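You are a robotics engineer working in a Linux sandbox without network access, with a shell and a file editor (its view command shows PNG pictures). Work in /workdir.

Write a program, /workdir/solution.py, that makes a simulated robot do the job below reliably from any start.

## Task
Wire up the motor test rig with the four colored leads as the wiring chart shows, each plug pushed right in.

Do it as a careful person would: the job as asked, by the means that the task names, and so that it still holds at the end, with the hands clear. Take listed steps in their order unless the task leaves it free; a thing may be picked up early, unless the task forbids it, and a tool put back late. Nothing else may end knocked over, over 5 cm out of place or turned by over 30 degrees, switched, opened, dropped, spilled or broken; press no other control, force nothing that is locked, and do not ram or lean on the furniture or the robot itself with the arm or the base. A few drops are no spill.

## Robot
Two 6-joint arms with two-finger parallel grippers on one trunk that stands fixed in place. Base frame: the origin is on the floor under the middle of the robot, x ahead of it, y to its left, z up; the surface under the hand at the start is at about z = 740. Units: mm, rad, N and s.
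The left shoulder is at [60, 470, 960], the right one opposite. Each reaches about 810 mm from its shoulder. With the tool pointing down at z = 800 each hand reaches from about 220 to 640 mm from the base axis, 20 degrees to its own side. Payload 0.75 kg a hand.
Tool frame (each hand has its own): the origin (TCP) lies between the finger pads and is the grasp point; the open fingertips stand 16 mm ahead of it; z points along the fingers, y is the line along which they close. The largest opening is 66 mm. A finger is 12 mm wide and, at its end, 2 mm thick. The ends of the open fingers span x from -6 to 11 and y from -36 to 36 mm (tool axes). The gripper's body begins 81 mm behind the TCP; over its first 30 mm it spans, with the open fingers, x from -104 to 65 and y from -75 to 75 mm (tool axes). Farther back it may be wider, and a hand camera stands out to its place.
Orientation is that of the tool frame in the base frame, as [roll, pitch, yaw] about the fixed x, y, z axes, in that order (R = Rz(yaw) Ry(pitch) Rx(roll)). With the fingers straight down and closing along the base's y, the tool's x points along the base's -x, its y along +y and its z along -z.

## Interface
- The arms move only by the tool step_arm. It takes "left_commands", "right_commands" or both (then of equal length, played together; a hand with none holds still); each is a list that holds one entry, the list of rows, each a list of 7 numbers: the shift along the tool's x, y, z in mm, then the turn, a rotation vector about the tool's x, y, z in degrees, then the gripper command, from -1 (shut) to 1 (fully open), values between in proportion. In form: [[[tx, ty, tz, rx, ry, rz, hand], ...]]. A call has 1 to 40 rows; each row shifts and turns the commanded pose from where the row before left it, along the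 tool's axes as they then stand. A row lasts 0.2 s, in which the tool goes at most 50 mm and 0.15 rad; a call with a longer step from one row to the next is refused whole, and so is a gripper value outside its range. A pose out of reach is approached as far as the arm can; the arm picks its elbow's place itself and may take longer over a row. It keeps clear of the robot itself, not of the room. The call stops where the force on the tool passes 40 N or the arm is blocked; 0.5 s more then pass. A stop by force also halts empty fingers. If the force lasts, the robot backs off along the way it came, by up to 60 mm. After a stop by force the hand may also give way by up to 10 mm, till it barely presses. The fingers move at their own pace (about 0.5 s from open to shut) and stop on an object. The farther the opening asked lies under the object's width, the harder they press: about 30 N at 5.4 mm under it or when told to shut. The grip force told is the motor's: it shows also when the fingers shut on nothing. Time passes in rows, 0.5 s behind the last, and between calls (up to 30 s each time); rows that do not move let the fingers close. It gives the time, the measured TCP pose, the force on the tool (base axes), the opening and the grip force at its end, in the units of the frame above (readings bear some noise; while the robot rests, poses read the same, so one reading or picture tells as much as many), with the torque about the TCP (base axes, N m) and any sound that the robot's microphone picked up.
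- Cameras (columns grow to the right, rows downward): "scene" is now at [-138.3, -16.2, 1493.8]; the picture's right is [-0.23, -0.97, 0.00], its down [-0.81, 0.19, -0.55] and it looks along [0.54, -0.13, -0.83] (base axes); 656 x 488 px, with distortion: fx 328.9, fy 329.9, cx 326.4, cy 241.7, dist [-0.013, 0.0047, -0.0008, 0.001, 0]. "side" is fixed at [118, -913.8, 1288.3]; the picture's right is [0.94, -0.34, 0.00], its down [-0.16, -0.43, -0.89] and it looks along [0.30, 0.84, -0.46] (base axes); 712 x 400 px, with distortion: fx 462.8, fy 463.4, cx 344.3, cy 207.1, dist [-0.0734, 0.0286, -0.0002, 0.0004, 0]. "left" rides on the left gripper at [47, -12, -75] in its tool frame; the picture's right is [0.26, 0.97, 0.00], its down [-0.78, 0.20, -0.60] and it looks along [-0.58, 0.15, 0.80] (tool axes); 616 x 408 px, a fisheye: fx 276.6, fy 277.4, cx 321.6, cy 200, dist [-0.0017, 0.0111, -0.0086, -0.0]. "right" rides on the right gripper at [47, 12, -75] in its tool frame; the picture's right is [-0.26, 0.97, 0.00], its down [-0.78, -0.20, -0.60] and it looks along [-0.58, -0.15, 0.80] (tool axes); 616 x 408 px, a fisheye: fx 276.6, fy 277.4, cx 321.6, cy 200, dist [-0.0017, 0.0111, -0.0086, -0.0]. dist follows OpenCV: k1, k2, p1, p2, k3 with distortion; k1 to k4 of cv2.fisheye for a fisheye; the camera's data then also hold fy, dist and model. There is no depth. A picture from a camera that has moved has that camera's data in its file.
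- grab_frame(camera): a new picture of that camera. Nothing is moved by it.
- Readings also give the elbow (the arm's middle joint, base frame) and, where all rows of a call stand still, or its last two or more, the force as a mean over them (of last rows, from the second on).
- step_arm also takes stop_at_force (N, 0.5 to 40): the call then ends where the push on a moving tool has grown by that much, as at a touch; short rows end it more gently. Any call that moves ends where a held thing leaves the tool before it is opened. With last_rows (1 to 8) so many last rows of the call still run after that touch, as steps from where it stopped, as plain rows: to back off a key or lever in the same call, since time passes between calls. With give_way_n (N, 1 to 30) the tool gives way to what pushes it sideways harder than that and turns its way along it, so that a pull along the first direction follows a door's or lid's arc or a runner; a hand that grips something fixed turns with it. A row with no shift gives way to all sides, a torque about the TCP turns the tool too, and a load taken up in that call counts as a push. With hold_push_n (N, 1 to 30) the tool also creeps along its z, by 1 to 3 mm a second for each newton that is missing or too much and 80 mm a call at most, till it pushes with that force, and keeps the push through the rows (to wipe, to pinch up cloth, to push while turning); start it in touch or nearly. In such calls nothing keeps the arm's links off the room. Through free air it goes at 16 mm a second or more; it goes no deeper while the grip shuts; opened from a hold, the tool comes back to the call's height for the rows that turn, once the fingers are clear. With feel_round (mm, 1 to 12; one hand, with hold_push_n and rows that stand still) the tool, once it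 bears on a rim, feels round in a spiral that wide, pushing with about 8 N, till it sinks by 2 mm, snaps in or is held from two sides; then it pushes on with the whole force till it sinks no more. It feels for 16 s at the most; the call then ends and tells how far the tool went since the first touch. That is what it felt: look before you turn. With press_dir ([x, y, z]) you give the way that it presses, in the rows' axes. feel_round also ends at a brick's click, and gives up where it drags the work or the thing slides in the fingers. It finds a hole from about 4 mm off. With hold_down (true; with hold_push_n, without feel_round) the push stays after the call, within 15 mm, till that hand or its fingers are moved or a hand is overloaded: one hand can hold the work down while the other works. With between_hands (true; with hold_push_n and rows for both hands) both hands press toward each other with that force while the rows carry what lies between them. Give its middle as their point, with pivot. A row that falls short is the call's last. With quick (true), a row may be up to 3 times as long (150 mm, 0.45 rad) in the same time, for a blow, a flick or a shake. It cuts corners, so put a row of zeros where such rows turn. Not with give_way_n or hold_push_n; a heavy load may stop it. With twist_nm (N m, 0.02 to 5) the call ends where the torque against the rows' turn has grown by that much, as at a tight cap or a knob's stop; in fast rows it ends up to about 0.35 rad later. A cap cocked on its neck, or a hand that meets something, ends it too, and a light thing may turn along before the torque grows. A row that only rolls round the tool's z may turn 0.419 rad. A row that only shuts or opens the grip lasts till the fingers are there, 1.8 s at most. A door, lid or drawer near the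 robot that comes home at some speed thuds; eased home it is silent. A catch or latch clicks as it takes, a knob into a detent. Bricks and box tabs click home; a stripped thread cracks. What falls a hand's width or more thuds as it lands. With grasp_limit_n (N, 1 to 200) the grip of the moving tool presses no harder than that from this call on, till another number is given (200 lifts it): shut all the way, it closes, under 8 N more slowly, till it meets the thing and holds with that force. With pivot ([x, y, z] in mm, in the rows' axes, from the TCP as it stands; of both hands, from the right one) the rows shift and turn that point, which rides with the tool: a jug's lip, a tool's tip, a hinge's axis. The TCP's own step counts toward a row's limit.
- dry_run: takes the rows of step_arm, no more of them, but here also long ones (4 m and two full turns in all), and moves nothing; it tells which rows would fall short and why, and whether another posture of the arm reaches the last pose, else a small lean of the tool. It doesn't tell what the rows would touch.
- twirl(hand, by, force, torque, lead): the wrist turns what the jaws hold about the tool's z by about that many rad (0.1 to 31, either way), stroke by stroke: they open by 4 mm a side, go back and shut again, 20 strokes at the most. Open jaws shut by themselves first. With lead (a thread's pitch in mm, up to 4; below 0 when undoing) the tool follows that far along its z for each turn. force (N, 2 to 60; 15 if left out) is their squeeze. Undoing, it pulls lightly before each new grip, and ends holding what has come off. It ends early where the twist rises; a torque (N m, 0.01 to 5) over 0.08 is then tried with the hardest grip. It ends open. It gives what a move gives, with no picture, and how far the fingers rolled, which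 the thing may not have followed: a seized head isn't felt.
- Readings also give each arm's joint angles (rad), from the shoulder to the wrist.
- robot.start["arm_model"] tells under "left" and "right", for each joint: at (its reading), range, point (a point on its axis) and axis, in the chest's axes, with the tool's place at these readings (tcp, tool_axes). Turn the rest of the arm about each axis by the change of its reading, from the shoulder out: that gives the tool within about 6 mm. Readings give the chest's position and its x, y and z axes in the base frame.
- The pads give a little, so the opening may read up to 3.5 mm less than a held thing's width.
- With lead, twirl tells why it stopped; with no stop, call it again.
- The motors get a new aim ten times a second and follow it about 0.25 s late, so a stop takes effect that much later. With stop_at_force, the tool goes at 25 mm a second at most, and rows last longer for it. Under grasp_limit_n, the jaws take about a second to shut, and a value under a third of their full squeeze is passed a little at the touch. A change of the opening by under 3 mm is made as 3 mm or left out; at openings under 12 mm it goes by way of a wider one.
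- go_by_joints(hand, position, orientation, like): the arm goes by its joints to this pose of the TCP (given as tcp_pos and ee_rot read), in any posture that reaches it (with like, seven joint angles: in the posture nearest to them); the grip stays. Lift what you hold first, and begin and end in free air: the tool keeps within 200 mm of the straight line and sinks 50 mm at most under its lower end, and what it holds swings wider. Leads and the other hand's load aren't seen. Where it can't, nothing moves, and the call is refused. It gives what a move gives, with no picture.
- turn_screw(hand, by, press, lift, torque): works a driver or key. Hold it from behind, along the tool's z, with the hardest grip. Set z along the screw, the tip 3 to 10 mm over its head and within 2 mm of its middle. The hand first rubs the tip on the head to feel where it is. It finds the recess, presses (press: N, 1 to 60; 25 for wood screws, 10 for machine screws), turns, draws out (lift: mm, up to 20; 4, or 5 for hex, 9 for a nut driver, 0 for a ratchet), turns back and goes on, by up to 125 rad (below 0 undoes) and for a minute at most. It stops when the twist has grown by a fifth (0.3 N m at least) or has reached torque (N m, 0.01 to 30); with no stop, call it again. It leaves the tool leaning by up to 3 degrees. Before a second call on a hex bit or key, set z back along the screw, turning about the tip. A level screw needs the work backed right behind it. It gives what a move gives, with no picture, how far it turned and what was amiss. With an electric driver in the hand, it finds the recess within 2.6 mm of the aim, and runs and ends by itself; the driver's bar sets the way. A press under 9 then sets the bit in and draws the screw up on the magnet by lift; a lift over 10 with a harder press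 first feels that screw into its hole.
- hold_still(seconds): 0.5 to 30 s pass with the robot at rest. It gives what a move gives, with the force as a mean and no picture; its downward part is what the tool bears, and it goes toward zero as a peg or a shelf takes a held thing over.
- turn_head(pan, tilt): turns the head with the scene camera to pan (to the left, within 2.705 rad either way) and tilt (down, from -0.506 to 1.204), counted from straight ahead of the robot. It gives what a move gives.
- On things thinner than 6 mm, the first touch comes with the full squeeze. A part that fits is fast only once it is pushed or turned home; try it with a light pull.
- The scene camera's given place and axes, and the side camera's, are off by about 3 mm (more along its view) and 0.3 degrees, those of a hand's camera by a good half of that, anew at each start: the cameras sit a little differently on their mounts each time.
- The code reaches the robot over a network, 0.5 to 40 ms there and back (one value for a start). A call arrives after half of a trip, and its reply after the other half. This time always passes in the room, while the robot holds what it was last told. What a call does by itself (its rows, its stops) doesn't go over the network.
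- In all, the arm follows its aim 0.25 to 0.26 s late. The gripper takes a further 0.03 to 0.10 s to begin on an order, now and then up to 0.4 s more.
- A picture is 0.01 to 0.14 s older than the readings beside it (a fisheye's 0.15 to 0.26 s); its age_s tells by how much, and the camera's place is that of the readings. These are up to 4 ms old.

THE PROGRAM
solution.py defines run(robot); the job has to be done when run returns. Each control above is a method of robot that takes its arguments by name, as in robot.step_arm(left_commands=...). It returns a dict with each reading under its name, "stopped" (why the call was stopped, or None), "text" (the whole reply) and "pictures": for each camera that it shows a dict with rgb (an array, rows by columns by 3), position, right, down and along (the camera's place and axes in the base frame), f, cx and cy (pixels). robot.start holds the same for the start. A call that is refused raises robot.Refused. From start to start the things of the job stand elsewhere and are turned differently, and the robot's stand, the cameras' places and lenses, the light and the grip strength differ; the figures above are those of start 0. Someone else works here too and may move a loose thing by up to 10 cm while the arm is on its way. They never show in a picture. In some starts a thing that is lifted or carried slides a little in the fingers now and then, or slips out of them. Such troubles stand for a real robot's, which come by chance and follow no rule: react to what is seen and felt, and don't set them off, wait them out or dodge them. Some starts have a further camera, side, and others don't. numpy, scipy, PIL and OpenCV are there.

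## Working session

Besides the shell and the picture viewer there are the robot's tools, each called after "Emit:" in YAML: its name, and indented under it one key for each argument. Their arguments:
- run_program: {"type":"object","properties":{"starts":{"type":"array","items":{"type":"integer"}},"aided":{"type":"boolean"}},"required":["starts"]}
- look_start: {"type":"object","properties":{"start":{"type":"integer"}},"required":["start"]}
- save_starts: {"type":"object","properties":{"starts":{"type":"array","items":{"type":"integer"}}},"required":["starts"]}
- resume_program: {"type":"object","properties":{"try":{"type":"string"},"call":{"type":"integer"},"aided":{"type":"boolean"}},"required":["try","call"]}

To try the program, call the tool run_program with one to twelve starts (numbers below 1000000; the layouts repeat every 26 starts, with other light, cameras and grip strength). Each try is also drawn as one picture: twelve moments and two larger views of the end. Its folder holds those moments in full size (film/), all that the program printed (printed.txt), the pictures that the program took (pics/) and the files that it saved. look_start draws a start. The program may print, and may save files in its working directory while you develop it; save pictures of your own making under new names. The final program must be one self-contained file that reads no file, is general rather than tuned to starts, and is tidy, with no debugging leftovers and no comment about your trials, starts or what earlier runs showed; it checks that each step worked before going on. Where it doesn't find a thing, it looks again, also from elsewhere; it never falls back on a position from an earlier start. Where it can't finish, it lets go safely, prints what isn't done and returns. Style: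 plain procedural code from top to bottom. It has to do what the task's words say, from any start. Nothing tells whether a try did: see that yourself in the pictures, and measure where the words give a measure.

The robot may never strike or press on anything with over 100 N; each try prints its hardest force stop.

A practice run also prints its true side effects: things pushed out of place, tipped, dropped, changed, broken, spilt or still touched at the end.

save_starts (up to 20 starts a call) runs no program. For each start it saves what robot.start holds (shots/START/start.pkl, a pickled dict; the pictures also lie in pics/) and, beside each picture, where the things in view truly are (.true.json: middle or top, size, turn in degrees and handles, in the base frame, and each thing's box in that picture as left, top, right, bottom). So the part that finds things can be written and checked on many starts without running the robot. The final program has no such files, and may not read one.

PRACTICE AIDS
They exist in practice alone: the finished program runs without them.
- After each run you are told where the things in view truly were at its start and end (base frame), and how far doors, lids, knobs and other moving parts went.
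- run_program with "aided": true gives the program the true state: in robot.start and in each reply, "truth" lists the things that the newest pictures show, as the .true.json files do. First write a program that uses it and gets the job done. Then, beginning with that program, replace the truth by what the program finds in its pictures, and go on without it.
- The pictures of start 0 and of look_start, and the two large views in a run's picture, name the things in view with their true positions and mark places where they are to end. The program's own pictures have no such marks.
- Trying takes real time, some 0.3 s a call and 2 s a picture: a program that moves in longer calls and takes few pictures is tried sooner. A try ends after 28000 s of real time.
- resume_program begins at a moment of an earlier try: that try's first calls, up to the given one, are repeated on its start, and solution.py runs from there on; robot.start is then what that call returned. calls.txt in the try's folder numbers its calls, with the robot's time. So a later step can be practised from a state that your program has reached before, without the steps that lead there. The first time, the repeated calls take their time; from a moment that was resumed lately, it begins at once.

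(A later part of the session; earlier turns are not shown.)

```bash
cd /workdir; cat src/c_see.py
```

```text
# ---------------------------------------------------------------- pictures

def look(bot, camera):
    """A picture taken at rest, with the camera's pose and the part that no finger hides."""
    note(bot, bot.robot.hold_still(seconds=0.5))
    picture = bot.robot.grab_frame(camera=camera)['pictures'][camera]
    LOG.append(dict(camera=camera, picture=picture, reply={k: v for k, v in bot.reply.items() if k not in ('pictures', 'text')}, tag=TAG[0]))  #D
    return make_view(bot, camera, picture)


def make_view(bot, camera, picture):
    u, _, v = np.linalg.svd(np.array([picture['right'], picture['down'], picture['along']]).T)
    view = dict(picture, R=u @ v, p=np.array(picture['position'], float),
                image=picture['rgb'].astype(np.float32))
    view['clear'] = np.pad(np.ones(np.array(view['image'].shape[:2]) - 6, np.float32), 3)
    if camera in HANDS:
        rows, columns = np.indices(view['clear'].shape)
        view['clear'][np.hypot(columns - view['cx'], rows - view['cy']) > 295] = 0
        view['tool'] = p, R = measured(bot, camera)
        for side in (1, -1):
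            hide(view, p + finger_points(bot.reply[camera + '_opening'], side) @ R.T)
    return view


def hide(view, points):
    """Leaves out of the picture what a thing with these corners hides."""
    cv2.fillConvexPoly(view['clear'], cv2.convexHull(np.round(project(view, points)).astype(np.int32)), 0)


def project(view, points):
    x, y, z = np.moveaxis((points - view['p']) @ view['R'], -1, 0)
    k = view['dist']
    if view['model'] == 'fisheye':
        r = np.hypot(x, y) + 1e-9
        angle = np.arctan2(r, z)
        t = np.minimum(angle * angle, 2)
        scale = angle * (1 + t * (k[0] + t * (k[1] + t * (k[2] + t * k[3])))) / r
        u, v = x * scale, y * scale
    else:
        a, b = x / z, y / z
        r = a * a + b * b
        scale = 1 + r * (k[0] + r * (k[1] + r * k[4]))
        u = a * scale + 2 * k[2] * a * b + k[3] * (r + 2 * a * a)
        v = b * scale + k[2] * (r + 2 * b * b) + 2 * k[3] * a * b
    return np.stack([view['f'] * u + view['cx'], view['fy'] * v + view['cy']], -1)


def sample(image, pixels, mode=cv2.INTER_LINEAR):
    pixels = pixels.astype(np.float32)
    return cv2.remap(image, pixels[..., 0], pixels[..., 1], mode, borderMode=cv2.BORDER_REPLICATE)


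# An outline is an array with a row for each point on it: the point, the edge's direction,
# the outward direction and the tint of the inside.

def line(a, b, outward, tint, step=4.0):
    a, b = np.array(a, float), np.array(b, float)
    n = int(np.linalg.norm(b - a) / step) + 1
    return np.hstack([np.linspace(a, b, n), np.tile(np.r_[unit(b - a), outward, tint], (n, 1))])


def ring(middle, radius, tint, n):
    angle = np.arange(n) * 2 * np.pi / n
    outward = np.stack([0 * angle, np.cos(angle), np.sin(angle)], 1)
    return np.hstack([middle + radius * outward, np.cross([1, 0, 0], outward), outward,
                      np.tile(tint, (n, 1))])


def outline_pixels(view, outline, p, R):
    points = outline[:, :3] @ R.T + p
    pixels = project(view, points)
    along = unit(project(view, points + outline[:, 3:6] @ R.T) - pixels)
    normal = np.stack([-along[:, 1], along[:, 0]], 1)
    outward = project(view, points + outline[:, 6:9] @ R.T) - pixels
    return pixels, normal * np.sign(np.sum(normal * outward, 1))[:, None]


def best_shift(view, outline, p, R, shifts, blur, soft, masked=True):
    """The shift with which the outline meets the picture's edges best: score and new place."""
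    if blur not in view:
        image = cv2.GaussianBlur(view['image'], (0, 0), blur)
        view[blur] = [cv2.Sobel(image, -1, dx, 1 - dx, scale=blur / 8) for dx in (1, 0)]
    normal = outline_pixels(view, outline, p, R)[1]
    pixels = project(view, (outline[:, :3] @ R.T + p)[:, None] + shifts)
    a, b = (np.einsum('ijk,ik->ij', sample(slope, pixels), outline[:, 9:]) for slope in view[blur])
    match = -(a * normal[:, :1] + b * normal[:, 1:]) / np.sqrt(a * a + b * b + soft ** 2)
    scores = np.mean(match * sample(view['clear'], pixels) if masked else match, 0)
    return scores.max(), p + shifts[np.argmax(scores)]


def edge_offsets(view, outline, pixels, normal, reach):
    """For each point of the outline, the way to the nearest strong edge and a weight for it."""
    way = np.arange(-reach - 3, reach + 3.01, 0.25)
    strip = sample(view['image'], pixels[:, None] + way[:, None] * normal[:, None], cv2.INTER_CUBIC)
    profile = np.einsum('ijk,ik->ij', strip, outline[:, 9:])
    fall, way = -4 * gaussian_filter1d(profile, 3, axis=1, order=1)[:, 12:-12], way[12:-12]
    rows, last = np.arange(len(fall)), len(way) - 1
    k = np.argmax(fall * np.exp(-0.5 * (way / reach) ** 2), 1)
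    for _ in range(4):
        k = np.clip(k, 1, last - 1)
        k = k + np.argmax([fall[rows, k + d] for d in (-1, 0, 1)], 0) - 1
    found = (k > 0) & (k < last)
    k = np.clip(k, 1, last - 1)
    a, b, c = (fall[rows, k + d] for d in (-1, 0, 1))
    peak = np.clip(0.5 * (a - c) / np.minimum(a - 2 * b + c, -1e-6), -1, 1)
    return way[k] + 0.25 * peak, found * ramp(b, 1, 3)


def fit_outline(view, outline, place, sigma, reaches, masked=True):
    """Moves an outline onto the picture's edges.

    place(x) gives the pose for the free values x, which are expected within sigma of zero.
    Returns the pose and the share of the visible outline that lies on an edge.
    """
    sigma = np.array(sigma, float)
    x = np.zeros(len(sigma))

    def miss(x):
        p, R = place(x)
        return np.sum((project(view, outline[:, :3] @ R.T + p) - goal) * normal, 1)

    for reach in reaches:
        pixels, normal = outline_pixels(view, outline, *place(x))
        offsets, weight = edge_offsets(view, outline, pixels, normal, reach)
        seen = sample(view['clear'], pixels[None])[0] if masked else np.ones(len(pixels))
        goal = pixels + offsets[:, None] * normal
        for _ in range(4):
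            r = miss(x)
            slopes = np.stack([(miss(x + d) - r) * 1e3 for d in np.diag(sigma * 1e-3)], 1)
            w = seen * weight / (1 + (4 * r / reach) ** 2) ** 2
            x -= sigma * np.linalg.solve(slopes.T @ (slopes * w[:, None]) + np.eye(len(x)),
                                         slopes.T @ (w * r) + x / sigma)
    view.setdefault('dbg', []).append(dict(u=pixels, w0=seen * weight, r=miss(x)))  #D
    return (*place(x), np.sum(seen * weight * (np.abs(miss(x)) < 1)) / max(seen.sum(), len(seen) / 3))


# ---------------------------------------------------------------- boxes and sockets

def box_outline(name, with_lid=False):
    box = BOXES[name]
    half, foot, top = box['half'] - 6, box['foot'], box['top']
    parts = [ring((0, y, SOCKET_HEIGHT), radius, tint, 24) for y, radius, tint in box['sockets'].values()]
    parts += [line((0, -half, foot), (0, half, foot), -UP, -np.array([0, 0.6, 0.4])),
              line((0, -half, top), (0, half, top), UP, -BRIGHT)]
    if name == 'supply':   # its display
        parts += [line((0, -10, 76.1), (0, 51, 76.1), -UP, -BRIGHT),
                  line((0, -10, 101.5), (0, 51, 101.5), UP, -BRIGHT),
                  line((0, 54.1, 80), (0, 54.1, 98), (0, 1, 0), -BRIGHT),
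                  line((0, -13.7, 80), (0, -13.7, 98), (0, -1, 0), -BRIGHT)]
    if with_lid:
        tint = np.array([0.5, 0, -0.5] if name == 'motor' else [0.4, -0.1, 0.5])
        parts += [line((6, side * box['half'], top), (BOX_DEPTH - 6, side * box['half'], top),
                       (0, side, 0), tint) for side in (1, -1)]
    return np.vstack(parts)


def box_from_above(view, name, known=None):
    """Finds a box in the head camera's picture, near its known pose or on the whole table."""
    outline = box_outline(name, with_lid=True)
    if known:
        middle, headings = known[0], [heading_of(known[1])]
        shifts = grid(range(-12, 13, 3), range(-12, 13, 3), [0])
    else:
        middle, headings = np.array([520, 0, TABLE]), np.radians(range(-50, 51, 10))
        shifts = grid(range(-180, 181, 4), range(-480, 481, 4), [0])
    found = [(*best_shift(view, outline[::3], middle, rot_z(a), shifts, 1.2, 4), a) for a in headings]
    _, p, heading = max(found, key=lambda f: f[0])
    return fit_outline(view, outline, lambda x: (p + [x[0], x[1], 0], rot_z(heading + x[2])),
                       [10, 10, 0.2], [4, 3, 2, 1.5, 1.5])


def box_from_hand(view, name, p, R):
    """Finds a box's face in a hand camera's picture, near the given pose."""
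    outline = box_outline(name)
    shifts = grid(range(-18, 19, 6), range(-24, 25, 2), range(-24, 25, 2)) @ R.T
    p = best_shift(view, outline, p, R, shifts, 2.0, 2)[1]
    middle = SOCKET_HEIGHT * UP

    def place(x):
        Q = rot(x[3:]) @ R
        return p + (R - Q) @ middle + x[:3], Q

    return fit_outline(view, outline, place, [15, 15, 15, 0.06, 0.06, 0.06], [8, 6, 4, 3, 2, 1.5, 1.5])


def socket_from_hand(view, socket, p, R, plug, span):
    """Finds a socket beyond a plug, within span of p; the box's edges tell its distance."""
    for xs, half in (((-PLUG_FRONT, PLUG_FRONT), PLUG_HALF), ((PLUG_FRONT, PLUG_FRONT + PIN - 1), 1.9)):
        hide(view, plug[0] + grid(xs, (-half, half), (-half, half)) @ plug[1].T)
    _, radius, tint = BOXES[socket[0]]['sockets'][socket[1]]
    disc = np.vstack([ring(np.zeros(3), radius, tint, 48), ring(np.zeros(3), 2.2, -BRIGHT, 20)])
    across = np.arange(-span, span + 0.1, 0.5)
    p = best_shift(view, disc, p, R, grid([0], across, across) @ R.T, 1.0, 4, masked=False)[1]
    top = BOXES[socket[0]]['top'] - SOCKET_HEIGHT
    face = box_outline(socket[0]) - np.r_[socket_offset(socket), np.zeros(9)]
    face = np.vstack([disc, face[np.linalg.norm(face[:, :3], axis=1) > 12],
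                      line((0, -12, top), (0, 12, top), UP, -BRIGHT, 1)])
    sight = np.outer(np.arange(-1.5 * span, 1.5 * span + 0.1), unit(p - view['p']))
    p = best_shift(view, face, p, R, sight, 1.5, 3)[1]
    p, R, _ = fit_outline(view, face, lambda x: (p + x[:3], rot(x[3:]) @ R),
                          [4, 4, 4, 0.015, 0.015, 0.015], [5, 4, 3, 2, 1.5, 1.5])
    return p, R, fit_outline(view, disc, lambda x: (p + R[:, 1:] @ x, R), [0.1, 0.1], [1.5])[2]


# ---------------------------------------------------------------- plugs

def top_view(view, xs, ys, height):
    """The picture laid on a level plane: the places, their colours and which of them are seen."""
    places = np.stack(np.meshgrid(xs, ys, [height], indexing='ij'), -1)[:, :, 0]
    pixels = project(view, places)
    colours = sample(view['image'], pixels, cv2.INTER_CUBIC).clip(0, 255)
    return places, colours, sample(view['clear'], pixels) > 0.5


def colour_maps(colours, seen, step):
    """How much each place looks like each colour of lead, and like the green mat."""
    green = seen & (colours[..., 1] > 1.04 * colours[..., 0]) & (colours[..., 1] > 0.9 * colours[..., 2])
    green &= colours[..., 1] > 50
    mat = np.median(colours[green], 0) if green.sum() > 50 else np.array([130, 165, 140.0])
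    r, g, b = np.moveaxis(np.log((colours + 10) / (mat + 10)), -1, 0).astype(np.float32)
    maps = {'red': ramp(r - np.maximum(g, b), 0.3, 1.0) * ramp(g - b, 0.5, 0.25),
            'yellow': ramp(g - b, 0.15, 0.65) * ramp(r - b, 0.3, 0.7),
            'blue': ramp(b - np.maximum(r, g), 0.15, 0.6) * ramp(b - r, 0.35, 0.8)}
    light = np.maximum(np.maximum(r, g), b)
    disc = cv2.getStructuringElement(cv2.MORPH_ELLIPSE, (int(22 / step) | 1,) * 2)
    dip = cv2.morphologyEx(light, cv2.MORPH_BLACKHAT, disc)
    coloured = np.max(list(maps.values()), 0)
    maps['black'] = ramp(dip, 0.2, 0.7) * ramp(light, -0.3, -0.6) * ramp(coloured, 0.6, 0.2)
    maps['mat'] = (np.hypot(r - g, b - g) < 0.1) & (light > -0.7)
    return {name: (m * seen).astype(np.float32) for name, m in maps.items()}


def plug_kernel(heading, step):
    """A filter for a plug's body with the cable behind it and nothing beside or before it."""
    x, y = np.meshgrid(*[np.arange(-int(44 / step), int(44 / step) + 1) * step] * 2, indexing='ij')
    along = x * np.cos(heading) + y * np.sin(heading)
    aside = np.abs(y * np.cos(heading) - x * np.sin(heading))
    kernel = 0
    for weight, back, front, near, far in ((1, -14, 14, -9, 5.5), (-0.5, -22, 20, 9, 13), (-0.4, 19, 30, -9, 6),
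                                           (0.3, -36, -17, -9, 2.5), (-0.2, -40, -22, 5, 9)):
        patch = (ramp(np.minimum(along - back, front - along), -step / 2, step / 2)
                 * ramp(np.minimum(aside - near, far - aside), -step / 2, step / 2))
        kernel = kernel + weight * patch / patch.sum()
    return kernel.astype(np.float32)


def plug_spots(places, likeness, step, count, penalty=0):
    """The best places for a plug in a colour map: score, place and heading."""
    headings = np.radians(range(-180, 180, 10))
    scores = np.array([cv2.filter2D(likeness, -1, plug_kernel(a, step), borderType=cv2.BORDER_CONSTANT)
                       for a in headings])
    best, spots = scores.max(0) - penalty, []
    for _ in range(count):
        i, j = np.unravel_index(np.argmax(best), best.shape)
        heading = headings[np.argmax(scores[:, i, j])]
        spots.append(SimpleNamespace(score=best[i, j], p=places[i, j], heading=heading))
        local = (places - places[i, j]) @ rot_z(heading)
        best[(np.abs(local[..., 0] + 8) < 38) & (np.abs(local[..., 1]) < 10)] = -9
    return spots


def plug_outline(eye, colour, held=False, with_pin=True):
    """A plug's outline in its own frame, as seen from an eye above it."""
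    tint, axes, rounding = TINT[colour], np.eye(3), 1.4
    core = np.array([PLUG_FRONT, 5.3, 5.3]) - rounding

    def edge(axis, signs, start, end):
        corner = core * signs
        out = unit(np.cross(axes[axis], eye - corner))
        out *= np.sign(out @ signs)
        middle = corner + rounding * out
        return line(middle + start * axes[axis], middle + end * axes[axis], out, tint, 0.9)

    near = 1 if eye[1] > 0 else -1
    low = -1 if abs(eye[1]) > PLUG_HALF else 1
    parts = [edge(0, (0, -near, 1), 1, 12.5), edge(0, (0, near, 1 if held else low), 1, 12.5),
             edge(1, (1, 0, -1 if eye[0] > PLUG_FRONT else 1), -3.3, 3.3)]
    if eye[0] < -PLUG_FRONT:
        parts += [edge(2, (-1, -near, 0), -1, 3), edge(0, (0, near, low), -13, -10)]
    if held:
        parts += [parts[2], edge(1, (-1, 0, -1), 2.5 * near, 3.9 * near)] * 2
    aside, ahead = unit(np.cross(axes[0], eye)), axes[0]
    for out in (aside, -aside):
        parts.append(line(-20 * ahead + 3.3 * out, -25 * ahead + 2.6 * out, out, tint, 1))
    if with_pin:
        hidden = 4 * max(25 - eye[0], 1) / np.hypot(eye[1], eye[2])
        for out in (aside, -aside):
            parts.append(line(min(17 + hidden, 27) * ahead + 1.95 * out, 30 * ahead + 1.95 * out, out, -BRIGHT, 1))
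        end = (PLUG_FRONT + PIN - 1.9) * ahead
        onward = unit(np.cross(aside, eye - end))
        onward *= np.sign(onward[0])
        for a in np.linspace(-0.7, 0.7, 7):
            out = onward * np.cos(a) + aside * np.sin(a)
            parts.append([np.r_[end + 1.9 * out, aside * np.cos(a) - onward * np.sin(a), out, -BRIGHT]])
    return np.vstack(parts)


def plug_on_table(view, colour, expected, span):
    """Finds the loose plug of this colour that best suits the expected one; None if there is none."""
    near, steps = expected.p, np.arange(-span - 40, span + 40, 1.0)
    places, colours, seen = top_view(view, near[0] + steps, near[1] + steps, near[2])
    distance = np.linalg.norm(places - near, axis=-1)
    found = []
    for spot in plug_spots(places, colour_maps(colours, seen, 1.0)[colour], 1.0, 2, 0.3 * distance / span):
        sight = (spot.p - view['p']) / (spot.p - view['p'])[2]
        for heading in (spot.heading, spot.heading + np.pi):
            outline = plug_outline((view['p'] - spot.p) @ rot_z(heading), colour)

            def place(x):
                return spot.p + [x[0], x[1], 0] + x[2] * sight, rot_z(heading + x[3]) @ rot([x[4], x[5], 0])

            p, R, share = fit_outline(view, outline, place, [5, 5, 10, 0.2, 0.05, 0.03], [6, 4, 3, 2, 2, 1.5])
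            merit = spot.score + share + 0.1 * np.cos(heading - expected.heading) - 0.1 * (heading != spot.heading)
            if spot.score > 0.45 and share > 0.4:
                found.append(SimpleNamespace(p=p, heading=heading_of(R), merit=merit, share=share))
    print('   table', colour, ['%s %.0f m%.2f s%.2f' % (f.p, np.degrees(f.heading), f.merit, f.share) for f in found])  #D
    return max(found, key=lambda plug: plug.merit, default=None)


def plug_in_hand(view, colour, held):
    """The held plug's pose in the tool's frame, how well it is seen and by how many pixels its rear has moved."""
    tcp, T = view['tool']
    last, found = tcp + T @ held[0], []
    for pitch in np.radians(range(-16, 17, 4)):
        R = T @ held[1] @ rot_y(pitch)
        outline = plug_outline((view['p'] - last) @ R, colour, held=True, with_pin=False)
        shifts = grid(np.arange(-7, 7.1, 0.5), np.arange(-2, 2.1, 0.5), [0]) @ R.T
        score, p = best_shift(view, outline, last, R, shifts, 1.0, 2, masked=False)
        found.append((score - 0.1 * abs(pitch), p, R, outline))
    _, p, R, outline = max(found, key=lambda f: f[0])
    p, R, share = fit_outline(view, outline, lambda x: (p + T @ x[:3], R @ rot(x[3:])),
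                              [2, 2, 2, 0.02, 0.06, 0.015], [9, 7, 5, 4, 3, 2], masked=False)
    rear_moved = np.linalg.norm(project(view, p - PLUG_FRONT * R[:, 0])
                                - project(view, last - PLUG_FRONT * T @ held[1][:, 0]))
    return ((p - tcp) @ T, T.T @ R), share, rear_moved


def gap_at_socket(view, colour, p, R):
    """How far a plug stands out of the socket at p, and how well it is seen."""
    seat = p - PLUG_FRONT * R[:, 0]
    found = []
    for roll in np.radians(range(-30, 31, 15)):
        Q = R @ rot([roll, 0, 0])
        outline = plug_outline((view['p'] - seat) @ Q, colour, with_pin=False)
        shifts = grid(np.arange(-18, 3, 0.5), [-1, 0, 1], [0]) @ R.T
        found.append((*best_shift(view, outline, seat, Q, shifts, 1.2, 2), Q, outline))
    _, start, Q, outline = max(found, key=lambda f: f[0])
    middle, _, share = fit_outline(view, outline, lambda x: (start + R[:, :2] @ x[:2], Q @ rot([x[2], 0, x[3]])),
                                   [3, 1, 0.1, 0.03], [3, 2, 1.5])
    return (seat - middle) @ R[:, 0], share


# ---------------------------------------------------------------- the chart

def read_chart(view, rig):
    """The two sockets of each colour of lead, or None if the picture doesn't show them."""
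    image = view['image']
    behind = project(view, rig.boxes['controller'][0] + [BOX_DEPTH, 0, 130])
    r, g, b = np.moveaxis(np.log(image + 10), -1, 0)
    orange = ((r - b > 0.7) & (r - g > 0.25) & (g - b > 0.15)).astype(np.uint8)
    orange[int(behind[1]):] = 0
    orange = cv2.morphologyEx(cv2.morphologyEx(orange, cv2.MORPH_CLOSE, np.ones((3, 3))),
                              cv2.MORPH_OPEN, np.ones((5, 5)))
    blocks = [s for s in cv2.connectedComponentsWithStats(orange)[2][1:] if s[2] > 12 and s[3] > 10]
    for left, top, wide, high, _ in sorted(blocks, key=lambda s: abs(s[0] - behind[0])):
        # The wires drop from the terminals, which stand in a row left of the orange block's end.
        first = max(int(left - 3.3 * wide), 0)
        strip = np.log(image[top + int(0.65 * high):top + int(1.7 * high), first:left + wide] + 10)
        r, g, b = np.moveaxis(strip - np.percentile(strip, 70, axis=(0, 1)), -1, 0).astype(np.float32)
        likeness = {'red': r - g - np.abs(g - b), 'blue': b - r, 'yellow': np.minimum(r, g) - b,
                    'black': -np.maximum(np.maximum(r, g), b)}
        ends = []
        for colour, m in likeness.items():
            m = np.minimum(m, cv2.morphologyEx(m, cv2.MORPH_TOPHAT, np.ones((1, int(wide / 5) | 1))))
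            upright = cv2.erode(cv2.dilate(m, np.ones((1, 2))), np.ones((int(0.4 * high), 1)), borderValue=0).max(0)
            for _ in range(2):
                column = int(np.argmax(upright))
                ends.append((column, colour, upright[column]))
                upright[max(column - 3, 0):column + 4] = 0
        ends.sort()
        print('   chart', [(c, n, round(float(s), 2)) for c, n, s in ends])  #D
        wiring = {colour: [s for s, end in zip(SOCKETS, ends) if end[1] == colour] for colour in TINT}
        spacing = np.diff([end[0] for end in ends]) / wide
        in_pairs = np.all(np.abs(spacing[::2] - 0.32) < 0.13) and spacing[3] < min(spacing[1], spacing[5])
        if in_pairs and min(end[2] for end in ends) > 0.12 and all(a[0] != b[0] for a, b in wiring.values()):
            return wiring
    return None
```

```bash
cd /workdir; head -c 29000 src/d_job.py
```

```text
# ---------------------------------------------------------------- overview

def survey(bot, rig):
    """Looks at the whole table with the hands out of the way; returns the view if it shows the rig."""
    for hand in HANDS:
        park(bot, rig, hand)
    pan = (0.0, 0.15, -0.15)[rig.searches % 3]
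    if pan != bot.pan:
        note(bot, bot.robot.turn_head(pan=pan, tilt=0.85))
        bot.pan = pan
    TAG[0] = ('survey', dict(rig.boxes), list(rig.filled))  #D
    view = look(bot, 'scene')
    boxes = {}
    for name in BOXES:
        p, R, share = box_from_above(view, name, rig.boxes.get(name))
        if name in rig.boxes and (share < 0.7 or np.linalg.norm(p - rig.boxes[name][0]) > 8):
            p, R, share = max((p, R, share), box_from_above(view, name), key=lambda found: found[2])
        if name not in rig.boxes or share < 0.7 or np.linalg.norm(p - rig.boxes[name][0]) > 3: print(' box', name, p, round(np.degrees(heading_of(R))), round(share, 2))  #D
        if share < 0.5:
            return None
        boxes[name] = p, R
    rig.boxes, rig.holds = boxes, {}
    for name, low, high in blocks_of(rig):
        hide(view, boxes[name][0] + grid(*zip(low, high)) @ boxes[name][1].T)
    places, colours, seen = top_view(view, np.arange(170, 640, 2.0), np.arange(-600, 600, 2.0), TABLE + PLUG_HALF)
    maps = colour_maps(colours, seen, 2.0)
    mat = cv2.morphologyEx(maps['mat'].astype(np.uint8), cv2.MORPH_OPEN, np.ones((9, 9)))
    _, labels, stats, _ = cv2.connectedComponentsWithStats(cv2.morphologyEx(mat, cv2.MORPH_CLOSE, np.ones((17, 17))))
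    if len(stats) < 2:
        return None
    hull = cv2.convexHull(cv2.findNonZero((labels == 1 + np.argmax(stats[1:, 4])).astype(np.uint8)))
    on_mat = cv2.fillConvexPoly(np.zeros_like(mat), hull, 1)
    # The lane is a strip of the mat that lies before the loops of the connected leads.
    lane = max(places[on_mat > 0][:, 0].min() + 50, boxes['controller'][0][0] - 215)
    rig.map = SimpleNamespace(places=places, likeness=maps, lane=lane,
                              off_mat=2 * cv2.distanceTransform(1 - on_mat, cv2.DIST_L2, 3),
                              clutter=np.max([maps[c] for c in TINT] + [~seen, on_mat == 0], 0))
    return view


def loose_plugs(rig, colour):
    """The likeliest loose plugs of a colour in the overview, without those looked for in vain."""
    penalty = 0.5 * ramp(rig.map.off_mat, 0, 30)
    for other, place in rig.in_vain:
        if other == colour:
            penalty = penalty + (np.linalg.norm(rig.map.places - place, axis=-1) < 25)
    spots = plug_spots(rig.map.places, rig.map.likeness[colour], 2.0, len(free_sockets(rig, colour)), penalty)
    return [spot for spot in spots if spot.score > 0.4]


def under_loop(rig, colour, places):
    """How surely, from 0 to 1, places on the table lie under a lead's loop once it is connected."""
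    (a, A), (b, B) = (socket_pose(rig, socket) for socket in rig.wiring[colour])
    span, offset = np.linalg.norm(b - a), places - (a + b) / 2
    inside = np.minimum(span / 2 - np.abs(offset @ unit(b - a)), 170 - 0.3 * span + offset @ unit(A[:, 0] + B[:, 0]))
    return ramp(inside, -35, -10)


def covered(rig, places):
    return sum(under_loop(rig, colour, places) for colour in rig.wiring if not free_sockets(rig, colour))


# ---------------------------------------------------------------- planning

def grasp_pose(plug, tilt, backward=False):
    """The hand's pose with the fingertips on the table, beside the middle of a plug's body."""
    heading = plug.heading + np.pi * backward
    tips = plug.p - 3 * rot_z(plug.heading)[:, 0] - PLUG_HALF * UP
    R = tool_axes(heading, tilt)
    return tips - R @ [2.5, 0, 18] + (3.5 + 5 * np.sin(tilt)) * UP, R


def seat_pose(p, R, tilt, roll):
    """The hand's pose around a plug that is home in the socket at p."""
    T = R @ tool_axes(0, tilt, roll)
    return p - (PLUG_FRONT + 3) * R[:, 0] - T @ [2.5, 0, 16], T


def strain(arm, rig, poses):
    """A cost for passing close to limits or things; infinite where a pose can't be taken."""
    room = min(leeway(arm, *pose) for pose in poses)
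    if room < 0:
        return np.inf
    gap = min(clearance(rig, *pose) for pose in poses)
    return np.inf if gap < 3 else 3 * ramp(room, 0.25, 0) ** 2 + 8 * ramp(gap, 16, 3) ** 2


def grasp_strain(arm, rig, plug, tilt, backward=False):
    p, R = grasp_pose(plug, tilt, backward)
    return strain(arm, rig, [(p - back * R[:, 2], R) for back in (0, 50, HOVER)] + [(p + 50 * UP, R)])


def possible_holds(bot, rig, hand):
    """The poses in which a hand can press on the controller's heat sink or lid, with their costs."""
    foot, Q = rig.boxes['controller']
    arm, side, holds = bot.arms[hand], HANDS[hand], []
    points = np.vstack([HAND_POINTS[HAND_POINTS[:, 2] < -35], WRIST_POINTS])
    spots = np.vstack([grid([72, 92], [0, 25, 48], [BOXES['controller']['height']]),
                       grid([28], [25, 50, 72], [BOXES['controller']['top']])])
    for (x, y, z), heading, tilt, spin in itertools.product(spots, np.radians(range(-90, 16, 15)),
                                                            (0.3, 0.55, 0.75, 0.9, 1.0), (-0.8, -0.4, 0, 0.4, 0.8)):
        T = tool_axes(side * heading, tilt) @ rot_z(spin)
        p = foot + Q @ [x, side * y, z] - T @ [2.5, 0, 17]
        room = min(leeway(arm, p + height * UP, T) for height in (0, -20, 45))
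        gap = clearance(rig, p, T, points) if room > 0 else 0
        if gap > 10:
            cost = y / 60 + tilt + 0.3 * abs(spin) + 2 * ramp(room, 0.2, 0) ** 2 + 2 * ramp(gap, 30, 10) ** 2
            holds.append(SimpleNamespace(cost=cost, p=p, R=T, body=body_of(arm, p, T)[::2]))
    return sorted(holds, key=lambda hold: hold.cost)


def best_hold(bot, rig, hand, busy_pose):
    """The cost of the best hold that keeps clear of the other arm in its pose, and that hold."""
    if hand not in rig.holds:
        rig.holds[hand] = possible_holds(bot, rig, hand)
    busy, best = cKDTree(body_of(bot.arms[OTHER[hand]], *busy_pose)), (np.inf, None)
    for hold in rig.holds[hand]:
        if hold.cost >= best[0]:
            break
        gap = busy.query(hold.body, distance_upper_bound=75)[0].min()
        cost = hold.cost + 4 * ramp(gap, 75, 35) ** 2
        if gap > 35 and cost < best[0]:
            best = cost, hold
            hold.gap = gap  #D
    return best


def ways_to_plug_in(bot, rig, socket):
    """For each hand and tilt of the fingers that will do at a socket: the cost and the best roll."""
    p, R = socket_pose(rig, socket)
    ways = {}
    for hand, tilt in itertools.product(HANDS, (0.25, 0.35, 0.45, 0.55, 0.62)):
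        best = np.inf, 0
        for roll in (0, 0.15, -0.15, 0.3, -0.3, 0.45, -0.45):
            home, T = seat_pose(p, R, tilt, roll)
            poses = [(home - back * R[:, 0], T) for back in (0, 40, 88)] + [(p + R @ OVER_SOCKET, T)]
            cost = strain(bot.arms[hand], rig, poses) + 3 * abs(roll) + 6 * abs(tilt - 0.42)
            if socket[0] == 'controller' and cost < best[0]:
                # The controller is light: unheld, it gives way, above all to a push near its ends.
                unheld = 7 if abs(socket_offset(socket)[1]) > 50 else 3
                cost += min(0.4 * best_hold(bot, rig, OTHER[hand], (home, T))[0], unheld)
            best = min(best, (cost, roll))
        if best[0] < np.inf:
            ways[hand, tilt] = best
    return ways


def plan_direct(bot, rig, plug, socket, ways):
    """The easiest way to take a plug from where it lies right to a socket, if there is one."""
    moves = [SimpleNamespace(cost=cost + grasp_strain(bot.arms[hand], rig, plug, tilt), plug=plug, hand=hand,
                             tilt=tilt, backward=False, roll=roll, socket=socket, lay_at=None)
             for (hand, tilt), (cost, roll) in ways.items()]
    return min((move for move in moves if move.cost < np.inf), key=lambda move: move.cost, default=None)


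def plan_relay(bot, rig, plug, socket, ways, anchor):
    """The easiest way to lay a plug on a free place from which it can go right to a socket."""
    grasps = sorted((grasp_strain(bot.arms[hand], rig, plug, tilt, backward) + 2 * abs(tilt - 0.25) + backward,
                     hand, tilt, backward)
                    for hand, tilt, backward in itertools.product(HANDS, (0, 0.12, 0.25, 0.4, 0.55), (False, True)))
    grasps = [grasp for grasp in grasps if grasp[0] < np.inf][:4]
    places = rig.map.places[::10, ::10]
    way = sum(np.linalg.norm(places - end, axis=-1) for end in (plug.p, socket_pose(rig, socket)[0]))
    cost = 40 * cv2.blur(rig.map.clutter.astype(np.float32), (35, 35))[::10, ::10] + 4 * covered(rig, places)
    cost += way / 150 + np.abs(places[..., 1]) / 100
    if anchor is not None:
        cost += np.maximum(np.linalg.norm(places - anchor, axis=-1) - (LEAD - 75), 0) / 8
    best = None
    for k in np.argsort(cost, axis=None)[:300]:
        place, base = places.reshape(-1, 3)[k], cost.flat[k]
        if not grasps or best and base + grasps[0][0] + min(ways.values())[0] > best.total:
            break
        for heading in np.radians(range(-90, 91, 30)):
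            laid = SimpleNamespace(p=place, heading=heading)
            pulled = np.cos(heading - np.arctan2(*(place - (plug.p if anchor is None else anchor))[1::-1]))
            first, hand, tilt, backward = min(
                (grasp[0] + grasp_strain(bot.arms[grasp[1]], rig, laid, *grasp[2:]), *grasp[1:]) for grasp in grasps)
            total = base + first + 1 - pulled
            onward = total < (best.total if best else np.inf) and plan_direct(bot, rig, laid, socket, ways)
            if onward and (not best or total + onward.cost < best.total):
                best = SimpleNamespace(total=total + onward.cost, cost=first + onward.cost + 3.5, plug=plug,
                                       hand=hand, tilt=tilt, backward=backward, socket=socket, lay_at=laid)
    return best


def plan_move(bot, rig, colour, plugs, ways):
    """What to do next with a lead: a plug, the hand that takes it and where it goes."""
    taken = [socket_pose(rig, socket) for socket in rig.wiring[colour] if socket in rig.filled]
    anchor = taken[0][0] - 40 * taken[0][1][:, 0] if taken else None
    pairs = [(plug, socket) for plug in plugs for socket in ways if ways[socket]]
    direct = [plan_direct(bot, rig, plug, socket, ways[socket]) for plug, socket in pairs]

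    def burden(plug, socket):
        mishaps = sum(np.linalg.norm(place - plug.p) < 25 for place in rig.mishaps)
        return np.linalg.norm(plug.p - socket_pose(rig, socket)[0]) / 100 + 8 * covered(rig, plug.p) + 5 * mishaps

    def other_end(plug, socket):
        return sum(min(move.cost if move else 8, 8) + 0.8 * burden(*pair) for pair, move in zip(pairs, direct)
                   if pair[0] is not plug and pair[1] != socket)

    best, least = None, np.inf
    for (plug, socket), move in sorted(zip(pairs, direct), key=lambda entry: burden(*entry[0])):
        besides = burden(plug, socket) + other_end(plug, socket)
        relayed = min(ways[socket].values())[0] + 3.5
        if relayed < min(move.cost if move else np.inf, least - besides):
            relay = plan_relay(bot, rig, plug, socket, ways[socket], anchor)
            move = min(filter(None, (move, relay)), key=lambda option: option.cost, default=None)
        if move and move.cost + besides < least:
            best, least = move, move.cost + besides
    return best


def choose_lead(rig, loose):
    """The lead to go on with: one that lies near its sockets and whose loop will bury no loose plugs."""
    def cost(colour):
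        free, buried = free_sockets(rig, colour), 0
        for other in loose:
            if other != colour:
                under = under_loop(rig, colour, np.array([plug.p for plug in loose[other]]))
                buried += 10 * under.min() + under.max()
        way = np.mean([np.linalg.norm(plug.p - socket_pose(rig, s)[0]) for plug in loose[colour] for s in free])
        order = (buried - 2 if len(free) == 1 else min(buried, 4)) - 5 * (colour == rig.relayed)
        return order + way / 150 + 2 * rig.failures[colour]

    return min(loose, key=cost)


# ---------------------------------------------------------------- taking and laying down

def approach(bot, rig, colour, plugs, sockets):
    """Brings a hand over one of the plugs; returns the move that suits it as it is seen from there."""
    ways = {socket: ways_to_plug_in(bot, rig, socket) for socket in sockets}
    for _ in range(3):
        move = plan_move(bot, rig, colour, plugs, ways)
        if not move:
            return None
        print(' plan', move.hand, move.plug.p, round(np.degrees(move.plug.heading)), 'tilt', move.tilt, move.backward, move.socket[1], (move.lay_at.p, round(np.degrees(move.lay_at.heading))) if move.lay_at else move.roll, round(move.cost, 1))  #D
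        park(bot, rig, OTHER[move.hand])
        p, R = grasp_pose(move.plug, move.tilt, move.backward)
        bot.arms[move.hand].grip = OPEN / 33 - 1
        if not travel(bot, rig, move.hand, p - HOVER * R[:, 2], R):
            return None
        TAG[0] = ('hover', colour, move.plug)  #D
        seen = plug_on_table(look(bot, move.hand), colour, move.plug, 50)
        if not seen:
            rig.in_vain.append((colour, move.plug.p))
            return None
        if np.linalg.norm((seen.p - move.plug.p)[:2]) < 25 and abs(wrap(seen.heading - move.plug.heading)) < 0.35:
            move.plug = seen
            return move
        seen.p[2] = TABLE + PLUG_HALF
        plugs = [seen]
    rig.mishaps.append(plugs[0].p)
    return None


def take(bot, colour, move):
    """Takes the plug under the hand and lifts it; returns its pose in the tool's frame, or None."""
    hand, plug = move.hand, move.plug
    for back in (55, 26):
        p, R = grasp_pose(plug, move.tilt, move.backward)
        if not settle(bot, hand, p - back * R[:, 2], R, 3):
            return None
        TAG[0] = ('near', colour, plug)  #D
        seen = plug_on_table(look(bot, hand), colour, plug, 20)
        if not seen or abs(wrap(seen.heading - plug.heading)) > 0.4:
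            return None
        plug = seen
    p, R = grasp_pose(plug, move.tilt, move.backward)
    if not (touch_down(bot, hand, p, R, 7) and set_fingers(bot, hand, 0)):
        return None
    tcp, T = measured(bot, hand)
    print('   grip', bot.reply[hand + '_opening'], bot.reply[hand + '_gripper_force'], tcp - p)  #D
    if abs(bot.reply[hand + '_opening'] - HELD) > 1.8 or not nudge(bot, hand, p + 50 * UP, R, free=False):
        return None
    return ((plug.p - p) @ T * [1, 0, 1], T.T @ rot_z(plug.heading)) if holds_plug(bot, hand) else None


def let_go(bot, hand):
    """Opens the fingers and draws them clear of the plug."""
    p, R = measured(bot, hand)
    set_fingers(bot, hand, OPEN)
    return nudge(bot, hand, p + 15 * UP - 20 * R[:, 2], R, free=False)


def lay_down(bot, rig, move, place):
    p, R = grasp_pose(place, move.tilt, move.backward)
    done = travel(bot, rig, move.hand, p + 50 * UP, R) and touch_down(bot, move.hand, p, R, 7)
    done = done and nudge(bot, move.hand, measured(bot, move.hand)[0] + 2 * UP, R, free=False)
    return let_go(bot, move.hand) and done


def draw_along(bot, rig, move):
    """Carries the plug along the lane till the lead's other end lies free between the two groups of sockets."""
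    middle = rig.boxes['controller'][0][1]
    y = middle + LEAD * np.sign(socket_pose(rig, move.socket)[0][1] - middle)
    for x, tilt in itertools.product(rig.map.lane + np.array([0, 30, 60]), (0.3, 0.15, 0)):
        pose = np.array([x, y, TABLE + 85]), tool_axes(0, tilt)
        if leeway(bot.arms[move.hand], *pose) > 0.1:
            return travel(bot, rig, move.hand, *pose)
    return True


# ---------------------------------------------------------------- plugging in

def find_socket(bot, rig, hand, socket, tilt, roll):
    """Looks at the box from above its face; returns the view and the socket's pose as this hand sees it."""
    p, R = socket_pose(rig, socket)
    for aside in (0, 25 * HANDS[hand]):
        if not travel(bot, rig, hand, p + R @ (OVER_SOCKET + [0, aside, 0]), R @ tool_axes(0, tilt, roll)):
            return None
        TAG[0] = ('box', socket, rig.boxes[socket[0]])  #D
        view = look(bot, hand)
        foot, Q, share = box_from_hand(view, socket[0], *rig.boxes[socket[0]])
        print('   box', socket[1], (foot + Q @ socket_offset(socket) - p) @ R, np.degrees(rotvec(R.T @ Q)), round(share, 2))  #D
        if share > 0.5:
            return view, foot + Q @ socket_offset(socket), Q
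    return None


def pin_place(bot, job):
    """Where the tip of the held plug's pin is in the socket's frame."""
    p, T = measured(bot, job.hand)
    return (p + T @ (job.held[0] + job.held[1] @ PIN_TIP) - job.hole) @ job.R


def pin_pose(job, depth, aside=(0, 0)):
    """The hand's pose that holds the pin in line with the socket, its tip at this place."""
    T = job.R @ rot_y(-0.02) @ rot([job.roll, 0, 0]) @ job.held[1].T
    return job.hole + job.R @ [depth, *aside] - T @ (job.held[0] + job.held[1] @ PIN_TIP), T


def look_at_pin(bot, job, span, over_mat):
    """Measures the held plug and its socket in one picture; False if either isn't seen."""
    TAG[0] = ('socket', job.colour, job.socket, job.hole, job.R, job.held, span)  #D
    view = look(bot, job.hand)
    held, plug_share, rear_moved = plug_in_hand(view, job.colour, job.held)
    # Only against the mat is the plug's whole outline sure; before the box, its rear tells if it has slid.
    if over_mat or rear_moved > 2:
        job.held = held
    tcp, T = view['tool']
    hole, R, share = socket_from_hand(view, job.socket, job.hole, job.R, (tcp + T @ job.held[0], T @ job.held[1]), span)
    moved = (hole - job.hole) @ R  #D
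    if share > 0.4:
        job.hole, job.R = hole, R
    print('   socket moved', moved, round(share, 2), 'tip', job.held[0] + job.held[1] @ PIN_TIP, round(plug_share, 2), round(rear_moved, 1), 'at', pin_place(bot, job))  #D
    return share > 0.4 and plug_share > 0.4 and holds_plug(bot, job.hand)


def line_up(bot, rig, job, aim):
    """Brings the pin close before the hole, looking three times on the way."""
    for depth, span in ((-70, 14), (-20, 6), (-8, 3)):
        # From afar, the socket shows between the fingers only with the hand a little to the side.
        aside = (-10 * HANDS[job.hand], 0) if depth < -50 else aim
        if strain(bot.arms[job.hand], rig, [pin_pose(job, depth), pin_pose(job, 10)]) == np.inf:
            print('   strained')  #D
            return False
        if not (all(nudge(bot, job.hand, *pin_pose(job, depth - back, aside)) for back in (5, 0))
                and look_at_pin(bot, job, span, depth < -50)):
            return False
    return True


def enter_hole(bot, job, aim):
    """Feeds the pin gently into the hole; False if it meets the face instead."""
    hand = job.hand
    if not (nudge(bot, hand, *pin_pose(job, -5.5, aim)) and nudge(bot, hand, *pin_pose(job, -3, aim), still=3)):
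        return False
    rest = force_on(bot, hand)
    trace = []  #D
    for depth in (-1, 1, 3, 5):
        if not nudge(bot, hand, *pin_pose(job, depth, aim), free=False, still=2):
            return False
        trace.append('%.1f:%.0f' % (pin_place(bot, job)[0], (force_on(bot, hand) - rest) @ job.R[:, 0]))  #D
        if (rest - force_on(bot, hand)) @ job.R[:, 0] > 4.5:
            break
    print('     in', aim, ' '.join(trace), pin_place(bot, job), truth(bot, job))  #D
    for push, radius, least in ((4, 3, -9), (5, 3.5, 3), (6, 4, 4), (7, 5, 5), (7, 6, 7)):
        done = circle(bot, hand, job.R, push, radius, 1)
        print('     enter', push, pin_place(bot, job), force_on(bot, hand) @ job.R, truth(bot, job))  #D
        if not done or not least < pin_place(bot, job)[0] < 8:
            break
    return pin_place(bot, job)[0] > 7


def hold_down(bot, rig, hand, hold):
    """Presses with shut fingers on top of the controller."""
    arm = bot.arms[hand]
    arm.grip = -0.9
    if travel(bot, rig, hand, hold.p + 45 * UP, hold.R) and touch_down(bot, hand, hold.p, hold.R, 16):
        for force in (12, 22):
            send(bot, hand, [pressing(arm, *measured(bot, hand), -force * UP)], still=2, step=5)
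    print('   hold', round(hold.cost, 1), round(min(hold.gap, 99)), measured(bot, hand)[0] - hold.p, force_on(bot, hand), round(np.arccos(-hold.R[2, 2]), 2))  #D


def push_home(bot, rig, job):
    """Pushes the plug in, harder and harder, till it snaps; the other hand holds the controller meanwhile."""
    hand, helper, hold = job.hand, OTHER[job.hand], None
    if job.socket[0] == 'controller' and bot.snaps == job.snaps:
        p, T = measured(bot, hand)
        hold = best_hold(bot, rig, helper, (p + 8 * job.R[:, 0], T))[1]
    if hold:
        hold_down(bot, rig, helper, hold)
    for push, radius in ((7, 6), (8, 6), (9, 7), (10, 6), (12, 8), (14, 6), (16, 8), (18, 7), (20, 9)):
        giving_way = pin_place(bot, job)[0] > PIN + 9
        if bot.snaps > job.snaps or giving_way or not circle(bot, hand, job.R, push, radius, 2):
            break
        print('     push', push, pin_place(bot, job), force_on(bot, hand) @ job.R, truth(bot, job))  #D
    send(bot, hand, [pressing(bot.arms[hand], *measured(bot, hand), np.zeros(3))])
    if hold:
        nudge(bot, helper, hold.p + 45 * UP, hold.R, free=False)
        park(bot, rig, helper)


def plug_in(bot, rig, colour, move, held):
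    """Carries the held plug to its socket and pushes it in; returns the job if the pin is in."""
    found = find_socket(bot, rig, move.hand, move.socket, move.tilt, move.roll)
    if not found or not holds_plug(bot, move.hand):
        return None
    job = SimpleNamespace(hand=move.hand, socket=move.socket, colour=colour, tilt=move.tilt, roll=move.roll,
                          held=held, hole=found[1], R=found[2], snaps=bot.snaps)
    p, T = pin_pose(job, -75, (-10 * HANDS[job.hand], 0))
    if not send(bot, job.hand, [(p + 70 * UP, T), (p, T)]):
        return None
    for aim in ((0, 0), (0, -1.3), (0, 1.3), (0, 0)):
        lined_up = line_up(bot, rig, job, aim)
        if lined_up and enter_hole(bot, job, aim):
            push_home(bot, rig, job)
            return job
        depth, *aside = pin_place(bot, job)
        for back in (0, 6, 14, 30):
            nudge(bot, job.hand, *pin_pose(job, depth - back, aside), free=False)
        if not lined_up:
            break
    return None


def gap_of(bot, rig, hand, colour, socket, tilt, roll):
    """How far the plug stands out of its socket, and the socket's pose; None if no plug is seen there."""
    found = find_socket(bot, rig, hand, socket, tilt, roll)
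    if not found:
        return None
    TAG[0] = LOG[-1]['tag'] = ('check', colour, socket, rig.boxes[socket[0]])  #D
    gap, share = gap_at_socket(found[0], colour, *found[1:])
    print('   check', socket[1], 'gap', round(gap, 1), round(share, 2))  #D
    return (gap, *found[1:]) if share > 0.35 else None


def release_and_check(bot, rig, job):
    """Lets go of a plug that was pushed; it is in doubt unless it snapped or is seen to be home."""
    let_go(bot, job.hand)
    seen = gap_of(bot, rig, job.hand, job.colour, job.socket, job.tilt, job.roll)
    snapped = bot.snaps > job.snaps
    home = seen[0] < (3.5 if snapped else 1.5) if seen else snapped
    if not home:
        rig.doubts.append(job.socket)
    print('RESULT', 'in' if home else 'doubt', job.socket[1])  #D
    return home


def inspect(bot, rig, socket, press_anyway):
    """Looks closely at a plug that was put in and, if it stands out, takes it again and pushes it home."""
    colour = next(colour for colour in rig.wiring if socket in rig.wiring[colour])
    rig.filled.remove(socket)
    ways = ways_to_plug_in(bot, rig, socket)
    rig.filled.append(socket)
    for (hand, tilt), (_, roll) in sorted(ways.items(), key=lambda way: way[1])[:2]:
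        park(bot, rig, OTHER[hand])
        bot.arms[hand].grip = OPEN / 33 - 1
        seen = gap_of(bot, rig, hand, colour, socket, tilt, roll)
        if seen:
            break
    else:
        rig.filled.remove(socket)
        return False
    gap, hole, R = seen
    if gap < 2.5 and not press_anyway:
        return True
    p, T = seat_pose(hole - gap * R[:, 0], R, tilt, roll)
    if settle(bot, hand, p - 40 * T[:, 2], T, 3):
        plug = hole - (gap + PLUG_FRONT) * R[:, 0], R
        TAG[0] = ('again', colour, socket, hole, R, plug)  #D
        hole, R, share = socket_from_hand(look(bot, hand), socket, hole, R, plug, 8)
        print('   again', (hole - seen[1]) @ R, round(share, 2))  #D
        p, T = seat_pose(hole - gap * R[:, 0], R, tilt, roll)
        if share > 0.3 and all(settle(bot, hand, p - back * T[:, 2], T) for back in (18, 0)):
            set_fingers(bot, hand, 0)
    held = (hole - (gap + PLUG_FRONT) * R[:, 0] - p) @ T, T.T @ R
    job = SimpleNamespace(hand=hand, socket=socket, colour=colour, tilt=tilt, roll=roll,
                          held=held, hole=hole, R=R, snaps=bot.snaps)
    if holds_plug(bot, hand) and gap < 2.5:
        circle(bot, hand, R, 7, 4, 1)
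    elif holds_plug(bot, hand):
        push_home(bot, rig, job)
    return release_and_check(bot, rig, job)


# ---------------------------------------------------------------- the job

def move_a_plug(bot, rig, colour, plugs):
    """Puts one of a lead's plugs into a socket, or lays it where that can be done from; True if it worked."""
    sockets, rig.relayed = free_sockets(rig, colour), None
    way, farthest = max((np.linalg.norm(plug.p - socket_pose(rig, s)[0]), s) for plug in plugs for s in sockets)
    # A lead from afar goes to its farthest socket first, which draws its other end along.
    from_afar = len(sockets) == 2 and way > LEAD + 35
    move = approach(bot, rig, colour, plugs, [farthest] if from_afar else sockets)
    if not move:
        print('RESULT no approach')  #D
        return False
    held = take(bot, colour, move)
    if held and move.lay_at:
        print('RESULT relay')  #D
        rig.relayed = colour
        return lay_down(bot, rig, move, move.lay_at)
    if not held:
        print('RESULT not taken')  #D
        rig.mishaps.append(move.plug.p)
        if bot.arms[move.hand].grip < -0.9:
            let_go(bot, move.hand)
        return False
    job = (not from_afar or draw_along(bot, rig, move)) and plug_in(bot, rig, colour, move, held)
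    if job:
        rig.filled.append(move.socket)
        return release_and_check(bot, rig, job)
    print('RESULT not in', holds_plug(bot, move.hand))  #D
    if holds_plug(bot, move.hand):
        lay_down(bot, rig, move, move.plug)
    else:
        let_go(bot, move.hand)
    return False


def wire_up(bot, rig):
    """Works till every plug is in and has been seen to be home at the end; True if it got there."""
    for _ in range(40):
        view = survey(bot, rig)
        rig.wiring = rig.wiring or (view and read_chart(view, rig))
        if not (view and rig.wiring):
            rig.searches += 1
        elif rig.doubts:
            print('== inspect', rig.doubts[0], round(bot.reply['t']))  #D
            inspect(bot, rig, rig.doubts.pop(0), False)
        elif len(rig.filled) == len(SOCKETS):
            print('== final', round(bot.reply['t']))  #D
            # After a pop, some plug may have come loose without standing out.
            popped, bot.pops = bot.pops > 0, 0
            if all([inspect(bot, rig, socket, popped) for socket in SOCKETS]):
                return True
        else:
            loose = {colour: loose_plugs(rig, colour) for colour in rig.wiring if free_sockets(rig, colour)}
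            loose = {colour: plugs for colour, plugs in loose.items() if plugs}
            if not loose:
                print('== none found')  #D
                rig.searches, rig.in_vain = rig.searches + 1, []
                continue
            colour = choose_lead(rig, loose)
            print('==', colour, round(bot.reply['t']), [(s.p[:2], round(np.degrees(s.heading)), round(float(s.score), 2)) for s in loose[colour]])  #D
            if move_a_plug(bot, rig, colour, loose[colour]):
                rig.in_vain = []
            else:
                rig.failures[colour] += 1
            if sum(rig.failures.values()) > 5: break  #D
    return False


def truth(bot, job):  #D
    return ' '.join('%s%s/%d/%d' % (t['name'][:3], np.array(t['centre'], int), t['yaw'], t['tilt']) for t in bot.reply.get('truth', []) if 'plug' in t['name'] and np.linalg.norm(t['centre'] - np.array(bot.reply[job.hand + '_tcp_pos'])) < 35)  #D
  #D
  #D
def run(robot):
    bot = SimpleNamespace(robot=robot, reply=robot.start, pan=None, snaps=0, pops=0,
                          arms={hand: make_arm(robot.start, hand) for hand in HANDS})
    for hand, arm in bot.arms.items():
        arm.command = measured(bot, hand)
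    rig = SimpleNamespace(boxes={}, map=None, holds={}, wiring=None, 
```

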